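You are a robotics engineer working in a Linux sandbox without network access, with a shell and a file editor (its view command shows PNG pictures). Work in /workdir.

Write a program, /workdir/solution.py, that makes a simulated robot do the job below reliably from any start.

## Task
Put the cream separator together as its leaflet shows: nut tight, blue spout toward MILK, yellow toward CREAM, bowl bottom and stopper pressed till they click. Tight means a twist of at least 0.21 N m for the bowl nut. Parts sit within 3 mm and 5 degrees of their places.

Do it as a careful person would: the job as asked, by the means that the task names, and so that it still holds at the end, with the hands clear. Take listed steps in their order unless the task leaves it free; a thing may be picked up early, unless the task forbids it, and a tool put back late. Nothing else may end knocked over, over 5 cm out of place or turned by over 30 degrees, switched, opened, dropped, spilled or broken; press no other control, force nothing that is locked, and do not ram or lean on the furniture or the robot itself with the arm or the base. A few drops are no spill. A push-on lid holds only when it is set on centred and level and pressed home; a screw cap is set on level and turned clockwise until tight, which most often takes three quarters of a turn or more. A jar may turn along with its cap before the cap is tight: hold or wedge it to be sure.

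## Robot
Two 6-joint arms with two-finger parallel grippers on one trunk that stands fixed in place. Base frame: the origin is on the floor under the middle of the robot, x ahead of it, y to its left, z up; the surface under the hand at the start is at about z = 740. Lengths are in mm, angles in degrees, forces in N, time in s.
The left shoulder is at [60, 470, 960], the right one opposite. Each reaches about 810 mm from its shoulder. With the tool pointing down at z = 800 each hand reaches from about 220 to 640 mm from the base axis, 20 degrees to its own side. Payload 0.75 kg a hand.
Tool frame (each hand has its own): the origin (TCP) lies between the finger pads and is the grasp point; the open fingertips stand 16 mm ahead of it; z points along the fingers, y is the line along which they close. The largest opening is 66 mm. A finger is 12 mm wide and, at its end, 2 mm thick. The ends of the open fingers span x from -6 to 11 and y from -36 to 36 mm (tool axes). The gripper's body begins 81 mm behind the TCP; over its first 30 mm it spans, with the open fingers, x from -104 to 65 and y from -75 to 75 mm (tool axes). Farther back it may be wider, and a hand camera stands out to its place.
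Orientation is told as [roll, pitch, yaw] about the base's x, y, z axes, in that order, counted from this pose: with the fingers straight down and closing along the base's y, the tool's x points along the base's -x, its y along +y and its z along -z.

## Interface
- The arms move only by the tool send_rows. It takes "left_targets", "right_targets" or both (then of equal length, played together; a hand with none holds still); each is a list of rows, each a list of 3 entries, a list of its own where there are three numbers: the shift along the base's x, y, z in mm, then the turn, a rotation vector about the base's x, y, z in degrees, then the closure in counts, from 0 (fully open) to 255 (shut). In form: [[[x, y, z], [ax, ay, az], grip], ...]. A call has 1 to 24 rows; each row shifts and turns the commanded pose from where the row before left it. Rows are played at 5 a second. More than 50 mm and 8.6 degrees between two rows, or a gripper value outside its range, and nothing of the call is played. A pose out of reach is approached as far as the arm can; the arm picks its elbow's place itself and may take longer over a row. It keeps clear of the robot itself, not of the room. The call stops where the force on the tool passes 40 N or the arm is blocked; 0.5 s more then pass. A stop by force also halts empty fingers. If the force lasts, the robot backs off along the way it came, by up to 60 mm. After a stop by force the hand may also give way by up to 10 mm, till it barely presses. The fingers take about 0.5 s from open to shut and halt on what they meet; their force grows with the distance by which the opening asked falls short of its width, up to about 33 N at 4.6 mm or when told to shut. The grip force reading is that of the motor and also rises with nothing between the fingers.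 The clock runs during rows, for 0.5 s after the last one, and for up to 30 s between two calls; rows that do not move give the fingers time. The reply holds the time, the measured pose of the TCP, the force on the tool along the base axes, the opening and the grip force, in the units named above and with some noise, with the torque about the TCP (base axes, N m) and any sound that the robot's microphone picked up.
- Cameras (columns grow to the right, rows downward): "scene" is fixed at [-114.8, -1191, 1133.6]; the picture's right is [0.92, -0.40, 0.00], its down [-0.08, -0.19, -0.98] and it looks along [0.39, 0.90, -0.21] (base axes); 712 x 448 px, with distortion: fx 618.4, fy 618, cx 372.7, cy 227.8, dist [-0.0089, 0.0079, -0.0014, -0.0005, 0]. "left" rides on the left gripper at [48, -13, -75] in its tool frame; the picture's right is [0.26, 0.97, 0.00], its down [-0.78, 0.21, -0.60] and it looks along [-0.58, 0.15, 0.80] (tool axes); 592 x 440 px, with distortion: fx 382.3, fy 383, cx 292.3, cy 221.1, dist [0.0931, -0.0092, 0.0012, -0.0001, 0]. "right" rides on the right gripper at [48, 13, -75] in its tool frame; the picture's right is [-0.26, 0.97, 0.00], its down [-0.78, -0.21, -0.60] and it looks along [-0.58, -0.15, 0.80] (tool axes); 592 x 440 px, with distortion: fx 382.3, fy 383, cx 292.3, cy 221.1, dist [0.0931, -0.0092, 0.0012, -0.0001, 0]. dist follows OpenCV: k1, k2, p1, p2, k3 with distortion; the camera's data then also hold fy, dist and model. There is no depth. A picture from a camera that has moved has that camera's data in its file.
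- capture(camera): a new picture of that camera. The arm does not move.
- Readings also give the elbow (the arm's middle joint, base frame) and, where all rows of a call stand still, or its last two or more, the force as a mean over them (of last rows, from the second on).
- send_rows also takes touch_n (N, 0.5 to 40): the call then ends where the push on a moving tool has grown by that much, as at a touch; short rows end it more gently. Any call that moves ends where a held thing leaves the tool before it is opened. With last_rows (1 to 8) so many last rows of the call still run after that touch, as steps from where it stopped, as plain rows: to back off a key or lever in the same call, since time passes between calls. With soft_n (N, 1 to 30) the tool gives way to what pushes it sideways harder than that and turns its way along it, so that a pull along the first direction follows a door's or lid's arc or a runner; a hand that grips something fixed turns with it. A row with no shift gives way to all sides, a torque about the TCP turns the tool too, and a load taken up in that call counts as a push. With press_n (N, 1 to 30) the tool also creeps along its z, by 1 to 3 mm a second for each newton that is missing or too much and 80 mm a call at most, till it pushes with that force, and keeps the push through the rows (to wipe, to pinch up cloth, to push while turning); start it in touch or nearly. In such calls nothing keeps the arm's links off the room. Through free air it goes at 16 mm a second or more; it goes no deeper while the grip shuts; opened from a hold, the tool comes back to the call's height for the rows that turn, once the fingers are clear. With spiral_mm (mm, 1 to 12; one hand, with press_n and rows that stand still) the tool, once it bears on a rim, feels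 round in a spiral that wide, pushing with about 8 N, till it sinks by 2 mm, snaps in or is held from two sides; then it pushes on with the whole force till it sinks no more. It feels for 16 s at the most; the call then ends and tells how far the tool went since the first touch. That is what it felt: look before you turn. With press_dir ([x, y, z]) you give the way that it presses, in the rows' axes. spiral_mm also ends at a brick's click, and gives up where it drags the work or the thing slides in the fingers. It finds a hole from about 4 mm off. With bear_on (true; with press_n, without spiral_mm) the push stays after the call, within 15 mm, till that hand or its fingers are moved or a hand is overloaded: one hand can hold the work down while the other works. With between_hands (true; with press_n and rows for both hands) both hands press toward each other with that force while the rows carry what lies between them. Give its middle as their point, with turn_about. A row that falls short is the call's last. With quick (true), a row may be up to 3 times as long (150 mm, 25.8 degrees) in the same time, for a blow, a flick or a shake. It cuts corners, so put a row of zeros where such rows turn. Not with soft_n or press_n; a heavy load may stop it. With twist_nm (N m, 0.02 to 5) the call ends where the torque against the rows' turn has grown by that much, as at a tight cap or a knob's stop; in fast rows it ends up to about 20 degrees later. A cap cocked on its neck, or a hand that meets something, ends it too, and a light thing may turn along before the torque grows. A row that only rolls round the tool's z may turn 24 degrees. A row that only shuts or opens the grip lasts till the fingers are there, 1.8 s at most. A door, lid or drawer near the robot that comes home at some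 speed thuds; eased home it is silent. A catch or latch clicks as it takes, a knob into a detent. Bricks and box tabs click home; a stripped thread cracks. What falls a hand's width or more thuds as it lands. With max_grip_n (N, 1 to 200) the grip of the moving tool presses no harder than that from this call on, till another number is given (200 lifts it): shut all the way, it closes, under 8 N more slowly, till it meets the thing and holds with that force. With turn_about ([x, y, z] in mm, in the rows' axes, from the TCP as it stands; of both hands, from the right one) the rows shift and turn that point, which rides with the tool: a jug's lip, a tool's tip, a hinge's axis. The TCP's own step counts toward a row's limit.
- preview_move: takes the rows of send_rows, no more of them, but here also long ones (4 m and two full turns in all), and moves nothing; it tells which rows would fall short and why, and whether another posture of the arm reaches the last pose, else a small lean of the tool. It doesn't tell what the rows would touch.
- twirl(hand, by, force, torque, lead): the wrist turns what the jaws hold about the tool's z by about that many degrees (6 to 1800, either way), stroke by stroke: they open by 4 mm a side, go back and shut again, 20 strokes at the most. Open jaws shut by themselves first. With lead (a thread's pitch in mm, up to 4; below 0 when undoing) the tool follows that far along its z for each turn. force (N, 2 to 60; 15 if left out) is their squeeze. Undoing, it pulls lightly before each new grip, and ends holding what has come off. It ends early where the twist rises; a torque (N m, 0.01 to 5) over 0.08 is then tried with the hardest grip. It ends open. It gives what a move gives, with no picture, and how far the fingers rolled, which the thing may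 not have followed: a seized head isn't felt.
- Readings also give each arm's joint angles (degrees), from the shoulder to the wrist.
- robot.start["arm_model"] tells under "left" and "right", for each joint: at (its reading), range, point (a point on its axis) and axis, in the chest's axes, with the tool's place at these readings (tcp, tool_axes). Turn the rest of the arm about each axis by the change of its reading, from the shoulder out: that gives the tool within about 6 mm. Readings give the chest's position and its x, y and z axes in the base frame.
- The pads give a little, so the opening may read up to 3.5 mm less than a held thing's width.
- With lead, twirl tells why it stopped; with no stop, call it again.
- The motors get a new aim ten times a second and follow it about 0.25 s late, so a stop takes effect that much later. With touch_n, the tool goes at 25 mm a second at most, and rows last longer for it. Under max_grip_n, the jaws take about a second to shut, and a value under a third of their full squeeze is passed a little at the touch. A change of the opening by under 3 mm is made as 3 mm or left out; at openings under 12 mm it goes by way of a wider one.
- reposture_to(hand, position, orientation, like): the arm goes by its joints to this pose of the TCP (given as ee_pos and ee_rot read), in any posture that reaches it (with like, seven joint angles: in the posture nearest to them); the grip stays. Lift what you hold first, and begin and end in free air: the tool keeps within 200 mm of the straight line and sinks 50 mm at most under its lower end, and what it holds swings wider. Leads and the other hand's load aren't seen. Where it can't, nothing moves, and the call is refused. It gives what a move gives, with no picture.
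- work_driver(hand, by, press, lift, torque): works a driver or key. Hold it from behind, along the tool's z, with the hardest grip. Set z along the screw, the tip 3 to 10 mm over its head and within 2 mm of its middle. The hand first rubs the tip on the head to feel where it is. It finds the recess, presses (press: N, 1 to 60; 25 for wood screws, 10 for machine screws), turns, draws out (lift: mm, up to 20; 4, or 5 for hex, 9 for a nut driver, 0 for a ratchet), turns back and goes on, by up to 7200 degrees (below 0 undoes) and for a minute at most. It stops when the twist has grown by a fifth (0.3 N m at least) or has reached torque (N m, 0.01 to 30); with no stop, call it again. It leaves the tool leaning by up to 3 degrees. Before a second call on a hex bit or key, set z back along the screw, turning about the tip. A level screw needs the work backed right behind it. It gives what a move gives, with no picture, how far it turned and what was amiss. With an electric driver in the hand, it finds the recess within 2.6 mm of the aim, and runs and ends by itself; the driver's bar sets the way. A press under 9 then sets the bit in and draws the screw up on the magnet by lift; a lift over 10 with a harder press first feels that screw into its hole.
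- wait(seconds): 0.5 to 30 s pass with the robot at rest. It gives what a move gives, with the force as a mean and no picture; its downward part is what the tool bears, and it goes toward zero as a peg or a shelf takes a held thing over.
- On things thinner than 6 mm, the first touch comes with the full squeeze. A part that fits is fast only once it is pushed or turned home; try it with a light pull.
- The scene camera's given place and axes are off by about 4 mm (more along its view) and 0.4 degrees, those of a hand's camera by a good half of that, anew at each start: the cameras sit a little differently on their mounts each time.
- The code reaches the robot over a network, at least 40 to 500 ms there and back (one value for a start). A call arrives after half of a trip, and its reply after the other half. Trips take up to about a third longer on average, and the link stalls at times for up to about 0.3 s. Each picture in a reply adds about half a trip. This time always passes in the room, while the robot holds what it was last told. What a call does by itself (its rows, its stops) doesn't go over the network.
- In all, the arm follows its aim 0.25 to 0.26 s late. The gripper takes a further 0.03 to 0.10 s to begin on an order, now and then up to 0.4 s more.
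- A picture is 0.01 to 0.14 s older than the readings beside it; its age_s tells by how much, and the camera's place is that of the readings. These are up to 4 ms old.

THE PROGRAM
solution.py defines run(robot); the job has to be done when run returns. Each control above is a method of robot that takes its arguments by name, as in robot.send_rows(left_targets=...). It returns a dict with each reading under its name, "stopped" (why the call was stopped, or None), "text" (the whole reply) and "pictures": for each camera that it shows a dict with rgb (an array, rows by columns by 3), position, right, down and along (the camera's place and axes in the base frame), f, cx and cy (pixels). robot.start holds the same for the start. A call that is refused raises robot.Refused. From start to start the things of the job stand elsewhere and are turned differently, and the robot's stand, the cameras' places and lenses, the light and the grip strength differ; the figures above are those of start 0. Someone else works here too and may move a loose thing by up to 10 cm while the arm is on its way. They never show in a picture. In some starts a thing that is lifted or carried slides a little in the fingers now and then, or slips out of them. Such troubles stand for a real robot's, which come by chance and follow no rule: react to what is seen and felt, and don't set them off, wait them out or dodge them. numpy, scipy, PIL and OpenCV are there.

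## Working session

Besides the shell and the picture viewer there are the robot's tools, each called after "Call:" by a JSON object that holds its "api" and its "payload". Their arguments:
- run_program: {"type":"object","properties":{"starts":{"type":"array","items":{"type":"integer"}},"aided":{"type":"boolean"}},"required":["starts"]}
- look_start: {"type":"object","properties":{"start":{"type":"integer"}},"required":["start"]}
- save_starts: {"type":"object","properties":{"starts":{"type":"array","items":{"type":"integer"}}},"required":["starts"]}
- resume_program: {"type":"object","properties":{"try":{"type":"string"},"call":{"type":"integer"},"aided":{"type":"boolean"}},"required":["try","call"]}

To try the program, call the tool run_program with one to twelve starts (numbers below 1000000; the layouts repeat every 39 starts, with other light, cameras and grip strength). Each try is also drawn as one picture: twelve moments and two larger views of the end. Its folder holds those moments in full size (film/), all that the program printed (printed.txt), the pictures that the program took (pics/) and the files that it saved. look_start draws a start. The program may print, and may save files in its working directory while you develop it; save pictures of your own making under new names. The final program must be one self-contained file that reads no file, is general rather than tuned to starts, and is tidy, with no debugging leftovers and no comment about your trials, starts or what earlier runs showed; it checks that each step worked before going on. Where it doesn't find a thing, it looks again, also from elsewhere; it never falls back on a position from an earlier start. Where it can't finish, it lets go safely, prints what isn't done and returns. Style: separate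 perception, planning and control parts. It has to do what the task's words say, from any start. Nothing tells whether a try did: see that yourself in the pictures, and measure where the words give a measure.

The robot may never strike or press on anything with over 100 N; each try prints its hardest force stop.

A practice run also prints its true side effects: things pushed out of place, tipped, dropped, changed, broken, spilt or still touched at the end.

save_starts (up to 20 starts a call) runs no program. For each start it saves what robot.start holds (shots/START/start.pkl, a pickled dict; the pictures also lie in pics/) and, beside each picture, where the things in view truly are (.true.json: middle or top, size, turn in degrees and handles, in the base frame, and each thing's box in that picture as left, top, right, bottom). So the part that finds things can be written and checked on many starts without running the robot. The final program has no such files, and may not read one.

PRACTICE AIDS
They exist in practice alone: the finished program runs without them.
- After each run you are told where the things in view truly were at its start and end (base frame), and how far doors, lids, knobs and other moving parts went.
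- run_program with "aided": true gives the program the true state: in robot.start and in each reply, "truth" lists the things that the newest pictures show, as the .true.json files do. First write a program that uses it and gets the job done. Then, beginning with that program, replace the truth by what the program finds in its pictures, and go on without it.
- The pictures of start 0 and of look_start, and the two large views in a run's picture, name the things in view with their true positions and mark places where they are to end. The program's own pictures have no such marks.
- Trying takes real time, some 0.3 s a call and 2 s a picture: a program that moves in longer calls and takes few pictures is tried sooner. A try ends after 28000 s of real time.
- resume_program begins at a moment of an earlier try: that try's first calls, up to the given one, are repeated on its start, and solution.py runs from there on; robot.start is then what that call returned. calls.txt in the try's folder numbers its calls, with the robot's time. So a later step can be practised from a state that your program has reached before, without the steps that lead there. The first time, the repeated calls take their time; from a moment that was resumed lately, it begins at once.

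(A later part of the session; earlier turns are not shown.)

Call:
{"api": "run_program", "payload": {"starts": [246,247,248,249,250,251,252,253,254,255,256,257]}}

```text
start 246: the program ran to its end; ended at 1173 s after 780 calls; force stops 0; side effects: none; picture: runs/049_start246/film.png
truly, at the start (base frame, mm): rubber ring middle [296.0, 105.0, 751.0], turned -119.0 degrees; steel disc middle [649.0, 123.0, 751.0], turned 7.0 degrees; steel disc middle [437.0, 145.0, 751.0], turned -15.0 degrees; steel disc middle [305.0, 239.0, 751.0], turned 97.0 degrees; brass top disc middle [563.0, 195.0, 751.0], turned -91.0 degrees; bowl hood middle [509.0, -71.0, 772.0], turned 48.0 degrees; blue milk spout middle [260.0, -300.0, 772.0], turned 88.0 degrees; yellow cream spout middle [417.0, -304.0, 766.0], turned -85.0 degrees; float chamber middle [272.0, -495.0, 759.0], turned -99.0 degrees; orange float middle [553.0, -351.0, 752.0], turned -150.0 degrees; milk can middle [512.0, -518.0, 779.0], turned 86.0 degrees; bowl bottom middle [352.0, -46.0, 786.0], turned -136.0 degrees; bowl nut middle [664.0, 236.0, 747.0], turned 90.0 degrees; can stopper middle [555.0, -237.0, 750.0], turned -49.0 degrees; ring rest middle [296.0, 105.0, 744.0], turned -119.0 degrees; stopper holder middle [260.0, -150.0, 751.0], turned -90.0 degrees
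truly, at the end (base frame, mm): blue milk spout middle [420.0, -126.0, 830.0], turned -91.0 degrees; yellow cream spout middle [418.0, -174.0, 882.0], turned -89.0 degrees; float chamber middle [419.0, -152.0, 921.0], turned -45.0 degrees; milk can middle [419.0, -152.0, 968.0], turned 135.0 degrees; can stopper middle [419.0, -152.0, 987.0], turned -98.0 degrees
float chamber: the part stands askew in its seat
float: the part stands askew in its seat
The separator is put together.

start 247: the program ran to its end; ended at 1067 s after 766 calls; force stops 0; side effects: none; picture: runs/049_start247/film.png
truly, at the start (base frame, mm): rubber ring middle [280.0, 289.0, 751.0], turned -72.0 degrees; steel disc middle [393.0, 128.0, 751.0], turned -71.0 degrees; steel disc middle [404.0, 241.0, 751.0], turned -98.0 degrees; steel disc middle [726.0, 294.0, 751.0], turned -11.0 degrees; brass top disc middle [488.0, 368.0, 751.0], turned -121.0 degrees; bowl hood middle [516.0, 179.0, 772.0], turned 21.0 degrees; blue milk spout middle [323.0, -135.0, 772.0], turned 79.0 degrees; yellow cream spout middle [505.0, -171.0, 766.0], turned 147.0 degrees; float chamber middle [324.0, -307.0, 759.0], turned -96.0 degrees; orange float middle [517.0, 60.0, 752.0], turned -88.0 degrees; milk can middle [480.0, -357.0, 779.0], turned -167.0 degrees; bowl bottom middle [284.0, 98.0, 786.0], turned -99.0 degrees; bowl nut middle [385.0, 325.0, 747.0], turned -180.0 degrees; can stopper middle [593.0, -51.0, 750.0], turned -9.0 degrees; stopper holder middle [260.0, 0.0, 751.0], turned -90.0 degrees; ring rest middle [280.0, 289.0, 744.0], turned -72.0 degrees
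truly, at the end (base frame, mm): blue milk spout middle [419.0, 25.0, 830.0], turned -88.0 degrees; yellow cream spout middle [420.0, -24.0, 882.0], turned -90.0 degrees; float chamber middle [420.0, 1.0, 921.0], turned -145.0 degrees; orange float middle [422.0, -1.0, 927.0], turned -47.0 degrees; milk can middle [420.0, 0.0, 968.0], turned -156.0 degrees; can stopper middle [615.0, -53.0, 751.0], turned 1.0 degrees; ring rest middle [280.0, 289.0, 744.0], turned -72.0 degrees
yellow spout: the right arm: stopped in row 11 (right hand): the held thing left the tool; the commanded pose is now the measured one
yellow spout: the fingers closed to 7.3 mm
stopper: no arm can bring the part to its place
stopper: no arm can bring the part to its place
stopper: no arm can bring the part to its place
gave up on the stopper
Not done: stopper, last check

start 248: the program ran to its end; ended at 979 s after 732 calls; force stops 2, the hardest at 40 N; side effects: none; picture: runs/049_start248/film.png
truly, at the start (base frame, mm): rubber ring middle [335.0, 160.0, 751.0], turned -123.0 degrees; steel disc middle [472.0, 82.0, 751.0], turned 11.0 degrees; steel disc middle [591.0, -22.0, 751.0], turned 136.0 degrees; steel disc middle [330.0, 290.0, 751.0], turned -171.0 degrees; brass top disc middle [653.0, 257.0, 751.0], turned -56.0 degrees; bowl hood middle [596.0, 90.0, 772.0], turned 78.0 degrees; blue milk spout middle [335.0, -285.0, 772.0], turned 97.0 degrees; yellow cream spout middle [516.0, -260.0, 766.0], turned -92.0 degrees; float chamber middle [467.0, -492.0, 759.0], turned 38.0 degrees; orange float middle [605.0, -123.0, 752.0], turned 15.0 degrees; milk can middle [668.0, -410.0, 779.0], turned -176.0 degrees; bowl bottom middle [479.0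, 201.0, 786.0], turned -173.0 degrees; bowl nut middle [387.0, -145.0, 747.0], turned -128.0 degrees; can stopper middle [366.0, 27.0, 750.0], turned 153.0 degrees; stopper holder middle [310.0, -100.0, 751.0], turned -90.0 degrees; ring rest middle [335.0, 160.0, 744.0], turned -123.0 degrees
truly, at the end (base frame, mm): blue milk spout middle [470.0, -75.0, 830.0], turned -90.0 degrees; yellow cream spout middle [469.0, -125.0, 882.0], turned -89.0 degrees; float chamber middle [470.0, -100.0, 921.0], turned 83.0 degrees; milk can middle [471.0, -100.0, 968.0], turned -140.0 degrees; can stopper middle [471.0, -100.0, 987.0], turned 111.0 degrees; ring rest middle [334.0, 158.0, 744.0], turned -125.0 degrees
yellow spout: the right arm: stopped in row 4 (right hand): the held thing left the tool; the commanded pose is now the measured one
The separator is put together.

start 249: the program ran to its end; ended at 1233 s after 906 calls; force stops 0; side effects: none; picture: runs/049_start249/film.png
truly, at the start (base frame, mm): rubber ring middle [273.0, 182.0, 751.0], turned -101.0 degrees; steel disc middle [390.0, 13.0, 751.0], turned 102.0 degrees; steel disc middle [502.0, 169.0, 751.0], turned -89.0 degrees; steel disc middle [399.0, 203.0, 751.0], turned -93.0 degrees; brass top disc middle [624.0, 192.0, 751.0], turned -13.0 degrees; bowl hood middle [521.0, 57.0, 772.0], turned -179.0 degrees; blue milk spout middle [287.0, -324.0, 772.0], turned 92.0 degrees; yellow cream spout middle [445.0, -243.0, 766.0], turned -71.0 degrees; float chamber middle [348.0, -508.0, 759.0], turned -114.0 degrees; orange float middle [583.0, -237.0, 752.0], turned -94.0 degrees; milk can middle [680.0, -450.0, 779.0], turned 98.0 degrees; bowl bottom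 middle [270.0, 38.0, 786.0], turned -105.0 degrees; bowl nut middle [490.0, -29.0, 747.0], turned -131.0 degrees; can stopper middle [321.0, -85.0, 750.0], turned 160.0 degrees; stopper holder middle [260.0, -100.0, 751.0], turned -90.0 degrees; ring rest middle [273.0, 182.0, 744.0], turned -101.0 degrees
truly, at the end (base frame, mm): blue milk spout middle [420.0, -77.0, 830.0], turned -91.0 degrees; yellow cream spout middle [419.0, -125.0, 882.0], turned -91.0 degrees; float chamber middle [419.0, -101.0, 921.0], turned -60.0 degrees; milk can middle [420.0, -101.0, 968.0], turned 142.0 degrees; can stopper middle [420.0, -101.0, 987.0], turned -149.0 degrees; ring rest middle [272.0, 182.0, 744.0], turned -101.0 degrees
float chamber: the part stands askew in its seat
float chamber: the part stands askew in its seat
float chamber: the part stands askew in its seat
milk can: the part stands askew in its seat
The separator is put together.

start 250: the program ran to its end; ended at 1032 s after 632 calls; force stops 0; side effects: none; picture: runs/049_start250/film.png
truly, at the start (base frame, mm): rubber ring middle [343.0, -1.0, 751.0], turned -63.0 degrees; steel disc middle [601.0, -256.0, 751.0], turned -172.0 degrees; steel disc middle [467.0, 85.0, 751.0], turned -76.0 degrees; steel disc middle [332.0, 141.0, 751.0], turned -18.0 degrees; brass top disc middle [592.0, 125.0, 751.0], turned -93.0 degrees; bowl hood middle [582.0, -63.0, 772.0], turned 97.0 degrees; blue milk spout middle [362.0, -433.0, 772.0], turned 87.0 degrees; yellow cream spout middle [591.0, -429.0, 766.0], turned -87.0 degrees; float chamber middle [327.0, -601.0, 759.0], turned -109.0 degrees; orange float middle [608.0, -167.0, 752.0], turned 143.0 degrees;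 milk can middle [553.0, -607.0, 779.0], turned -175.0 degrees; bowl bottom middle [475.0, -101.0, 786.0], turned -90.0 degrees; bowl nut middle [294.0, -133.0, 747.0], turned -90.0 degrees; can stopper middle [338.0, -185.0, 750.0], turned -88.0 degrees; ring rest middle [343.0, -1.0, 744.0], turned -63.0 degrees; stopper holder middle [310.0, -250.0, 751.0], turned -90.0 degrees
truly, at the end (base frame, mm): rubber ring middle [470.0, -250.0, 820.0], turned -61.0 degrees; steel disc middle [470.0, -250.0, 841.0], turned -168.0 degrees; steel disc middle [470.0, -250.0, 857.0], turned -127.0 degrees; steel disc middle [470.0, -250.0, 849.0], turned -63.0 degrees; brass top disc middle [470.0, -250.0, 865.0], turned -134.0 degrees; bowl hood middle [471.0, -250.0, 854.0], turned 86.0 degrees; blue milk spout middle [470.0, -226.0, 830.0], turned -90.0 degrees; yellow cream spout middle [469.0, -274.0, 882.0], turned -90.0 degrees; float chamber middle [470.0, -249.0, 921.0], turned -54.0 degrees; orange float middle [469.0, -249.0, 927.0], turned 163.0 degrees; milk can middle [469.0, -250.0, 968.0], turned -134.0 degrees; bowl bottom middle [470.0, -250.0, 855.0], turned -100.0 degrees; can stopper middle [469.0, -250.0, 987.0], turned 108.0 degrees; stopper holder middle [310.0, -250.0, 751.0], turned -90.0 degrees
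The separator is put together.

start 251: the program ran to its end; ended at 1082 s after 754 calls; force stops 0; side effects: none; picture: runs/049_start251/film.png
truly, at the start (base frame, mm): rubber ring middle [360.0, 76.0, 751.0], turned -92.0 degrees; steel disc middle [484.0, -101.0, 751.0], turned -132.0 degrees; steel disc middle [475.0, 49.0, 751.0], turned -83.0 degrees; steel disc middle [342.0, 193.0, 751.0], turned 119.0 degrees; brass top disc middle [593.0, 190.0, 751.0], turned 160.0 degrees; bowl hood middle [589.0, 57.0, 772.0], turned 70.0 degrees; blue milk spout middle [339.0, -404.0, 772.0], turned 94.0 degrees; yellow cream spout middle [549.0, -314.0, 766.0], turned -90.0 degrees; float chamber middle [457.0, -583.0, 759.0], turned -128.0 degrees; orange float middle [539.0, -444.0, 752.0], turned 58.0 degrees; milk can middle [689.0, -565.0, 779.0], turned 175.0 degrees; bowl bottom middle [324.0, -50.0, 786.0], turned -82.0 degrees; bowl nut middle [496.0, 124.0, 747.0], turned -70.0 degrees; can stopper middle [595.0, -130.0, 750.0], turned -52.0 degrees; ring rest middle [360.0, 76.0, 744.0], turned -92.0 degrees; stopper holder middle [310.0, -200.0, 751.0], turned -90.0 degrees
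truly, at the end (base frame, mm): blue milk spout middle [469.0, -176.0, 830.0], turned -89.0 degrees; yellow cream spout middle [469.0, -224.0, 882.0], turned -90.0 degrees; float chamber middle [470.0, -201.0, 921.0], turned -78.0 degrees; milk can middle [469.0, -201.0, 968.0], turned -140.0 degrees; can stopper middle [469.0, -201.0, 987.0], turned 163.0 degrees; stopper holder middle [310.0, -200.0, 751.0], turned -90.0 degrees
first steel disc: the right arm: stopped in row 1 (right hand): the held thing left the tool; the commanded pose is now the measured one
The separator is put together.

start 252: the program ran to its end; ended at 1140 s after 806 calls; force stops 0; side effects: none; picture: runs/049_start252/film.png
truly, at the start (base frame, mm): rubber ring middle [264.0, 195.0, 751.0], turned -74.0 degrees; steel disc middle [518.0, -143.0, 751.0], turned -61.0 degrees; steel disc middle [459.0, 147.0, 751.0], turned -106.0 degrees; steel disc middle [432.0, 292.0, 751.0], turned -29.0 degrees; brass top disc middle [583.0, 304.0, 751.0], turned -141.0 degrees; bowl hood middle [581.0, 188.0, 772.0], turned 170.0 degrees; blue milk spout middle [294.0, -230.0, 772.0], turned 86.0 degrees; yellow cream spout middle [469.0, -308.0, 766.0], turned -91.0 degrees; float chamber middle [270.0, -419.0, 759.0], turned -78.0 degrees; orange float middle [393.0, 59.0, 752.0], turned -36.0 degrees; milk can middle [632.0, -432.0, 779.0], turned 140.0 degrees; bowl bottom middle [289.0, 30.0, 786.0], turned -91.0 degrees; bowl nut middle [342.0, -72.0, 747.0], turned -83.0 degrees; can stopper middle [539.0, -17.0, 750.0], turned 165.0 degrees; stopper holder middle [260.0, -100.0, 751.0], turned -90.0 degrees; ring rest middle [264.0, 195.0, 744.0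], turned -74.0 degrees
truly, at the end (base frame, mm): blue milk spout middle [420.0, -76.0, 830.0], turned -90.0 degrees; yellow cream spout middle [421.0, -124.0, 882.0], turned -90.0 degrees; float chamber middle [420.0, -100.0, 921.0], turned -43.0 degrees; milk can middle [419.0, -100.0, 968.0], turned -175.0 degrees; can stopper middle [419.0, -100.0, 987.0], turned -146.0 degrees; ring rest middle [264.0, 196.0, 744.0], turned -73.0 degrees
blue spout: the right arm: stopped in row 4 (right hand): the held thing left the tool; the commanded pose is now the measured one
milk can: the part stands askew in its seat
The separator is put together.

start 253: the program ran to its end; ended at 1081 s after 797 calls; force stops 0; side effects: none; picture: runs/049_start253/film.png
truly, at the start (base frame, mm): rubber ring middle [277.0, 113.0, 751.0], turned -82.0 degrees; steel disc middle [534.0, -1.0, 751.0], turned -124.0 degrees; steel disc middle [429.0, -12.0, 751.0], turned -172.0 degrees; steel disc middle [390.0, 168.0, 751.0], turned -117.0 degrees; brass top disc middle [491.0, -119.0, 751.0], turned -104.0 degrees; bowl hood middle [509.0, 146.0, 772.0], turned 102.0 degrees; blue milk spout middle [311.0, -369.0, 772.0], turned 78.0 degrees; yellow cream spout middle [504.0, -314.0, 766.0], turned -84.0 degrees; float chamber middle [336.0, -551.0, 759.0], turned 139.0 degrees; orange float middle [341.0, -157.0, 752.0], turned 115.0 degrees; milk can middle [571.0, -556.0, 779.0], turned 161.0 degrees; bowl bottom middle [282.0, -62.0, 786.0], turned -95.0 degrees; bowl nut middle [587.0, -153.0, 747.0], turned -8.0 degrees; can stopper middle [419.0, -124.0, 750.0], turned 75.0 degrees; ring rest middle [277.0, 113.0, 744.0], turned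 -82.0 degrees; stopper holder middle [260.0, -200.0, 751.0], turned -90.0 degrees
truly, at the end (base frame, mm): blue milk spout middle [420.0, -177.0, 830.0], turned -89.0 degrees; yellow cream spout middle [421.0, -226.0, 882.0], turned -88.0 degrees; float chamber middle [420.0, -201.0, 921.0], turned -151.0 degrees; milk can middle [419.0, -201.0, 968.0], turned -149.0 degrees; can stopper middle [419.0, -201.0, 987.0], turned -156.0 degrees; stopper holder middle [260.0, -200.0, 751.0], turned -90.0 degrees
second steel disc: the part isn't where it was
float: the part stands askew in its seat
float: the part stands askew in its seat
The separator is put together.

start 254: the program ran to its end; ended at 962 s after 637 calls; force stops 0; side effects: none; picture: runs/049_start254/film.png
truly, at the start (base frame, mm): steel disc middle [407.0, -189.0, 751.0], turned -117.0 degrees; steel disc middle [402.0, -55.0, 751.0], turned -64.0 degrees; brass top disc middle [439.0, 69.0, 751.0], turned 180.0 degrees; bowl hood middle [613.0, 13.0, 772.0], turned 6.0 degrees; blue milk spout middle [296.0, -459.0, 772.0], turned 92.0 degrees; yellow cream spout middle [473.0, -470.0, 766.0], turned 9.0 degrees; float chamber middle [335.0, -631.0, 759.0], turned -99.0 degrees; orange float middle [566.0, -347.0, 752.0], turned 153.0 degrees; milk can middle [493.0, -651.0, 779.0], turned 13.0 degrees; bowl bottom middle [291.0, -191.0, 786.0], turned -103.0 degrees; bowl nut middle [546.0, -167.0, 747.0], turned 71.0 degrees; can stopper middle [484.0, -390.0, 751.0], turned 119.0 degrees
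truly, at the end (base frame, mm): steel disc middle [420.0, -299.0, 849.0], turned -93.0 degrees; steel disc middle [419.0, -300.0, 857.0], turned 174.0 degrees; brass top disc middle [420.0, -301.0, 865.0], turned 150.0 degrees; blue milk spout middle [420.0, -276.0, 830.0], turned -90.0 degrees; yellow cream spout middle [420.0, -325.0, 882.0], turned -90.0 degrees; float chamber middle [419.0, -300.0, 921.0], turned -40.0 degrees; milk can middle [419.0, -300.0, 968.0], turned 63.0 degrees; can stopper middle [419.0, -300.0, 987.0], turned -37.0 degrees
The separator is put together.

start 255: the program ran to its end; ended at 1132 s after 720 calls; force stops 0; side effects: none; picture: runs/049_start255/film.png
truly, at the start (base frame, mm): rubber ring middle [280.0, 118.0, 751.0], turned -123.0 degrees; steel disc middle [546.0, -81.0, 751.0], turned 124.0 degrees; steel disc middle [653.0, 154.0, 751.0], turned 75.0 degrees; steel disc middle [395.0, -3.0, 751.0], turned -16.0 degrees; brass top disc middle [429.0, -107.0, 751.0], turned 127.0 degrees; bowl hood middle [498.0, 49.0, 772.0], turned -96.0 degrees; blue milk spout middle [289.0, -370.0, 772.0], turned 91.0 degrees; yellow cream spout middle [430.0, -384.0, 766.0], turned -90.0 degrees; float chamber middle [311.0, -540.0, 759.0], turned 2.0 degrees; orange float middle [542.0, -378.0, 752.0], turned 80.0 degrees; milk can middle [614.0, -528.0, 779.0], turned 154.0 degrees; bowl bottom middle [281.0, -77.0, 786.0], turned -8.0 degrees; bowl nut middle [435.0, 166.0, 747.0], turned 115.0 degrees; can stopper middle [532.0, -262.0, 751.0], turned 107.0 degrees; ring rest middle [280.0, 118.0, 744.0], turned -123.0 degrees; stopper holder middle [260.0, -200.0, 751.0], turned -90.0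 degrees
truly, at the end (base frame, mm): blue milk spout middle [420.0, -176.0, 830.0], turned -89.0 degrees; yellow cream spout middle [420.0, -224.0, 882.0], turned -89.0 degrees; float chamber middle [419.0, -199.0, 921.0], turned 53.0 degrees; milk can middle [419.0, -199.0, 968.0], turned -163.0 degrees; can stopper middle [419.0, -199.0, 987.0], turned -175.0 degrees; stopper holder middle [260.0, -200.0, 751.0], turned -90.0 degrees
blue spout: the fingers closed to 0.0 mm
The separator is put together.

start 256: the program ran to its end; ended at 1346 s after 585 calls; force stops 0; side effects: none; picture: runs/049_start256/film.png
truly, at the start (base frame, mm): rubber ring middle [282.0, 116.0, 751.0], turned -94.0 degrees; steel disc middle [402.0, 24.0, 751.0], turned -115.0 degrees; steel disc middle [398.0, 163.0, 751.0], turned -37.0 degrees; steel disc middle [353.0, 286.0, 751.0], turned 162.0 degrees; brass top disc middle [515.0, 282.0, 751.0], turned -54.0 degrees; bowl hood middle [694.0, 235.0, 772.0], turned -42.0 degrees; blue milk spout middle [296.0, -264.0, 772.0], turned 90.0 degrees; yellow cream spout middle [510.0, -285.0, 766.0], turned -83.0 degrees; float chamber middle [320.0, -422.0, 759.0], turned -87.0 degrees; orange float middle [564.0, -130.0, 752.0], turned 66.0 degrees; milk can middle [489.0, -462.0, 779.0], turned 78.0 degrees; bowl bottom middle [524.0, 72.0, 786.0], turned 86.0 degrees; bowl nut middle [293.0, -30.0, 747.0], turned -174.0 degrees; can stopper middle [533.0, -25.0, 750.0], turned 50.0 degrees; stopper holder middle [260.0, -100.0, 751.0], turned -90.0 degrees; ring rest middle [282.0, 116.0, 744.0], turned -94.0 degrees
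truly, at the end (base frame, mm): rubber ring middle [420.0, -100.0, 820.0], turned -35.0 degrees; steel disc middle [421.0, -100.0, 841.0], turned -130.0 degrees; steel disc middle [461.0, -23.0, 751.0], turned 90.0 degrees; steel disc middle [420.0, -100.0, 849.0], turned 122.0 degrees; brass top disc middle [515.0, 282.0, 751.0], turned -54.0 degrees; bowl hood middle [694.0, 235.0, 772.0], turned -42.0 degrees; blue milk spout middle [296.0, -264.0, 772.0], turned 90.0 degrees; yellow cream spout middle [510.0, -285.0, 766.0], turned -83.0 degrees; float chamber middle [320.0, -422.0, 759.0], turned -87.0 degrees; orange float middle [564.0, -130.0, 752.0], turned 66.0 degrees; milk can middle [489.0, -462.0, 779.0], turned 78.0 degrees; bowl bottom middle [420.0, -100.0, 855.0], turned 71.0 degrees; bowl nut middle [293.0, -30.0, 747.0], turned -174.0 degrees; can stopper middle [533.0, -25.0, 750.0], turned 50.0 degrees
second steel disc: the right arm: stopped in row 9 (right hand): the held thing left the tool; the commanded pose is now the measured one
third steel disc: the part isn't to be seen
third steel disc: the part isn't to be seen
third steel disc: the part isn't to be seen
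gave up on the third steel disc
Not done: third steel disc, brass disc, bowl hood, bowl nut, blue spout, yellow spout, float chamber, float, milk can, stopper, last check

start 257: the program ran to its end; ended at 1137 s after 816 calls; force stops 0; side effects: none; picture: runs/049_start257/film.png
truly, at the start (base frame, mm): rubber ring middle [271.0, 172.0, 751.0], turned -104.0 degrees; steel disc middle [565.0, 41.0, 751.0], turned -167.0 degrees; steel disc middle [396.0, 180.0, 751.0], turned -54.0 degrees; steel disc middle [389.0, 288.0, 751.0], turned 5.0 degrees; brass top disc middle [656.0, 230.0, 751.0], turned -85.0 degrees; bowl hood middle [523.0, 169.0, 772.0], turned 81.0 degrees; blue milk spout middle [295.0, -290.0, 772.0], turned 97.0 degrees; yellow cream spout middle [457.0, -276.0, 766.0], turned -95.0 degrees; float chamber middle [275.0, -477.0, 759.0], turned -88.0 degrees; orange float middle [569.0, -187.0, 752.0], turned 58.0 degrees; milk can middle [607.0, -413.0, 779.0], turned -98.0 degrees; bowl bottom middle [301.0, 13.0, 786.0], turned 176.0 degrees; bowl nut middle [550.0, -106.0, 747.0], turned 15.0 degrees; can stopper middle [416.0, 30.0, 750.0], turned 91.0 degrees; ring rest middle [271.0, 172.0, 744.0], turned -104.0 degrees; stopper holder middle [260.0, -100.0, 751.0], turned -90.0 degrees
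truly, at the end (base frame, mm): blue milk spout middle [420.0, -77.0, 830.0], turned -90.0 degrees; yellow cream spout middle [420.0, -125.0, 882.0], turned -90.0 degrees; float chamber middle [421.0, -101.0, 921.0], turned -33.0 degrees; milk can middle [420.0, -102.0, 968.0], turned -62.0 degrees; can stopper middle [420.0, -102.0, 987.0], turned 76.0 degrees; ring rest middle [271.0, 172.0, 744.0], turned -104.0 degrees
blue spout: the right arm: stopped in row 9 (right hand): the held thing left the tool; the commanded pose is now the measured one
blue spout: the part doesn't show in the hand
blue spout: the right arm: stopped in row 6 (right hand): the held thing left the tool; the commanded pose is now the measured one
float chamber: the right arm: stopped in row 4 (right hand): the held thing left the tool; the commanded pose is now the measured one
float: the part isn't where it was
The separator is put together.
```

```bash
cd /workdir; grep -n "====\|room\|move \|plan \|TROUBLE\|gone\|search " runs/049_start247/notes.txt | cut -c1-190 | tail -42; echo; awk '/==== second steel/,0' runs/049_start256/notes.txt | grep -v "\] down\|\] in \|searched" | cut -c1-210 | head -70
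```

```text
70:[141] ==== second steel disc 
71:[141] plan direct=0.67 relay=False side=left tilt=10.00
90:[175] ==== third steel disc 
91:[175] plan direct=5.38 relay=6.36 side=left tilt=30.00
110:[206] ==== brass disc 
111:[206] plan direct=0.67 relay=False side=left tilt=10.00
128:[235] ==== bowl hood 
129:[235] plan direct=1.16 relay=False side=left tilt=15.00
147:[266] ==== bowl nut 
148:[266] plan direct=0.93 relay=False side=left tilt=10.00
235:[510] ==== blue spout 
236:[510] plan direct=1.79 relay=False side=right tilt=5.00
256:[543] ==== yellow spout 
257:[543] plan direct=0.54 relay=False side=right tilt=0.00
264:[556] TROUBLE why=the right arm: stopped in row 11 (right hand): the held thing left the tool; the commanded pose is now the measured one
265:[562] search missing=['yellow'] spot=[530. -70. 745.]
266:[564] gone kind=stopper s=0.09 share=0.96
269:[564] search missing=['yellow'] spot=[580.  30. 745.]
276:[577] search missing=['yellow'] spot=[ 555. -195.  745.]
281:[583] plan direct=inf relay=20.15 side=None tilt=None
282:[583] move kind=yellow start=[ 521.37 -190.46  793.47] to=[ 455.68 -177.1   794.9 ] side=right cost=10.71
292:[608] plan direct=9.90 relay=14.04 side=right tilt=45.00
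297:[621] TROUBLE why=the fingers closed to 7.3 mm
301:[637] room kind=stopper now=inf then=inf
303:[639] plan direct=0.43 relay=False side=right tilt=5.00
323:[668] ==== float chamber 
324:[668] room kind=stopper now=inf then=inf
325:[668] plan direct=1.28 relay=False side=right tilt=10.00
340:[699] ==== float 
341:[699] room kind=stopper now=inf then=inf
342:[699] plan direct=3.01 relay=False side=left tilt=20.00
359:[727] ==== milk can 
360:[727] room kind=stopper now=inf then=inf
361:[727] plan direct=1.27 relay=False side=right tilt=15.00
376:[762] ==== stopper 
377:[762] plan direct=inf relay=None side=None tilt=None
378:[762] TROUBLE why=no arm can bring the part to its place
379:[763] plan direct=inf relay=None side=None tilt=None
380:[763] TROUBLE why=no arm can bring the part to its place
381:[764] plan direct=inf relay=None side=None tilt=None
382:[764] TROUBLE why=no arm can bring the part to its place
388:    save(self,f'step{STEPS.index(step)}'); note('==== '+step.name); _do(self,step)

[127] ==== second steel disc 
[127] room kind=stopper now=4.35 then=4.35
[127] plan direct=4.35 relay=0.55 side=left tilt=30.00
[127] move kind=disc start=[401.73 159.71 740.01] to=[352.03  14.93 740.  ] side=left cost=0.06
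[130] before grip there=True fresh=True s=0.72 share=0.91 off=[ 0.08  0.1  -0.01  0.   -0.    0.  ] votes=0.00
[133] before grip there=True fresh=True s=0.69 share=0.92 off=[-0.03 -0.01  0.   -0.    0.   -0.  ] votes=0.00
[138] at grip miss=[ 0.55  0.19 -0.72 -0.06  0.27  0.27]
[139] closed miss=[ 1.73 -0.54  1.28 -0.07  0.28  0.26] opening=25.70 width=27 f=[-0.8  1.1 -0.1]
[141] held scores=[0.71 0.71] moved=[ 0.45  0.49  0.53 -0.02  0.1   0.  ]
[143] held scores=[0.7 0.7] moved=[ 0.01  0.01  0.03  0.03 -0.01 -0.  ]
[153] plan direct=0.49 relay=False side=right tilt=5.00
[157] before grip there=True fresh=True s=0.75 share=0.93 off=[-0.    0.03 -0.    0.   -0.   -0.  ] votes=0.00
[160] before grip there=True fresh=True s=0.76 share=0.93 off=[-0.   -0.02 -0.01  0.   -0.   -0.  ] votes=0.00
[164] at grip miss=[ 0.12  0.7   0.29  0.01 -0.11  0.14]
[165] closed miss=[-0.14  0.86 -0.14 -0.04  0.16  0.04] opening=25.20 width=27 f=[ 1.6 -0.3  2.6]
[167] held scores=[0.69 0.69] moved=[-0.32  0.46  0.48  0.2  -0.22  0.  ]
[168] reply stopped=stopped in row 9 (right hand): the held thing left the tool; the commanded pose is now the measured one heard=thud, thud
[168] TROUBLE why=the right arm: stopped in row 9 (right hand): the held thing left the tool; the commanded pose is now the measured one
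[174] search missing=['disc'] spot=[455.   5. 745.]
[176] astray s=[(0.63, array([430., -80., 854.]), array([-0.28, -0.83, -0.49]))]
[178] astray s=[]
[180] astray s=[]
[183] astray s=[]
[183] search missing=['disc'] spot=[ 430. -395.  745.]
[185] astray s=[]
[187] astray s=[(0.57, array([ 420., -107.,  853.]), array([-0.08, -0.04,  1.  ]))]
[189] astray s=[]
[191] astray s=[]
[193] astray s=[]
[193] search missing=['disc'] spot=[530. 105. 745.]
[196] astray s=[]
[196] search missing=['disc'] spot=[405. 330. 745.]
[198] astray s=[]
[198] search missing=['disc'] spot=[ 555. -395.  745.]
[201] astray s=[]
[201] search missing=['disc'] spot=[355. 205. 745.]
[204] astray s=[]
[204] room kind=stopper now=4.35 then=4.35
[204] search missing=['disc'] spot=[ 255. -345.  745.]
[207] astray s=[]
[207] search missing=['disc'] spot=[480. 230. 745.]
[210] astray s=[]
[213] astray s=[]
[215] astray s=[]
[217] astray s=[]
[219] astray s=[]
[219] search missing=['disc'] spot=[ 380. -470.  745.]
[221] astray s=[]
[221] search missing=['disc'] spot=[755. 205. 745.]
[224] astray s=[]
[224] search missing=['disc'] spot=[ 230. -245.  745.]
[227] astray s=[]
[227] search missing=['disc'] spot=[280. 205. 745.]
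[230] astray s=[]
[230] search missing=['disc'] spot=[605. 280. 745.]
[232] astray s=[]
[232] search missing=['disc'] spot=[ 255. -170.  745.]
[235] astray s=[]
[235] search missing=['disc'] spot=[405. 255. 745.]
[238] astray s=[]
[238] search missing=['disc'] spot=[680. 180. 745.]
[240] astray s=[]
[240] search missing=['disc'] spot=[ 580. -295.  745.]
[243] astray s=[]
[243] search missing=['disc'] spot=[ 255. -420.  745.]
[245] astray s=[]
[245] search missing=['disc'] spot=[380. 380. 745.]
[248] astray s=[]
[248] search missing=['disc'] spot=[ 505. -545.  745.]
[251] astray s=[]
```

```bash
cd /workdir; wc -l src/*; ls runs | tail -20
```

```text
   259 src/10_geometry.py
   158 src/15_shapes.py
   307 src/20_pictures.py
   543 src/25_scene.py
   502 src/30_planning.py
    66 src/35_job.py
   221 src/50_control.py
   781 src/60_skills.py
  2837 total
044_start241
044_start242
044_start243
044_start244
044_start245
046_start243
047_start243
048_start243
049_start246
049_start247
049_start248
049_start249
049_start250
049_start251
049_start252
049_start253
049_start254
049_start255
049_start256
049_start257
```

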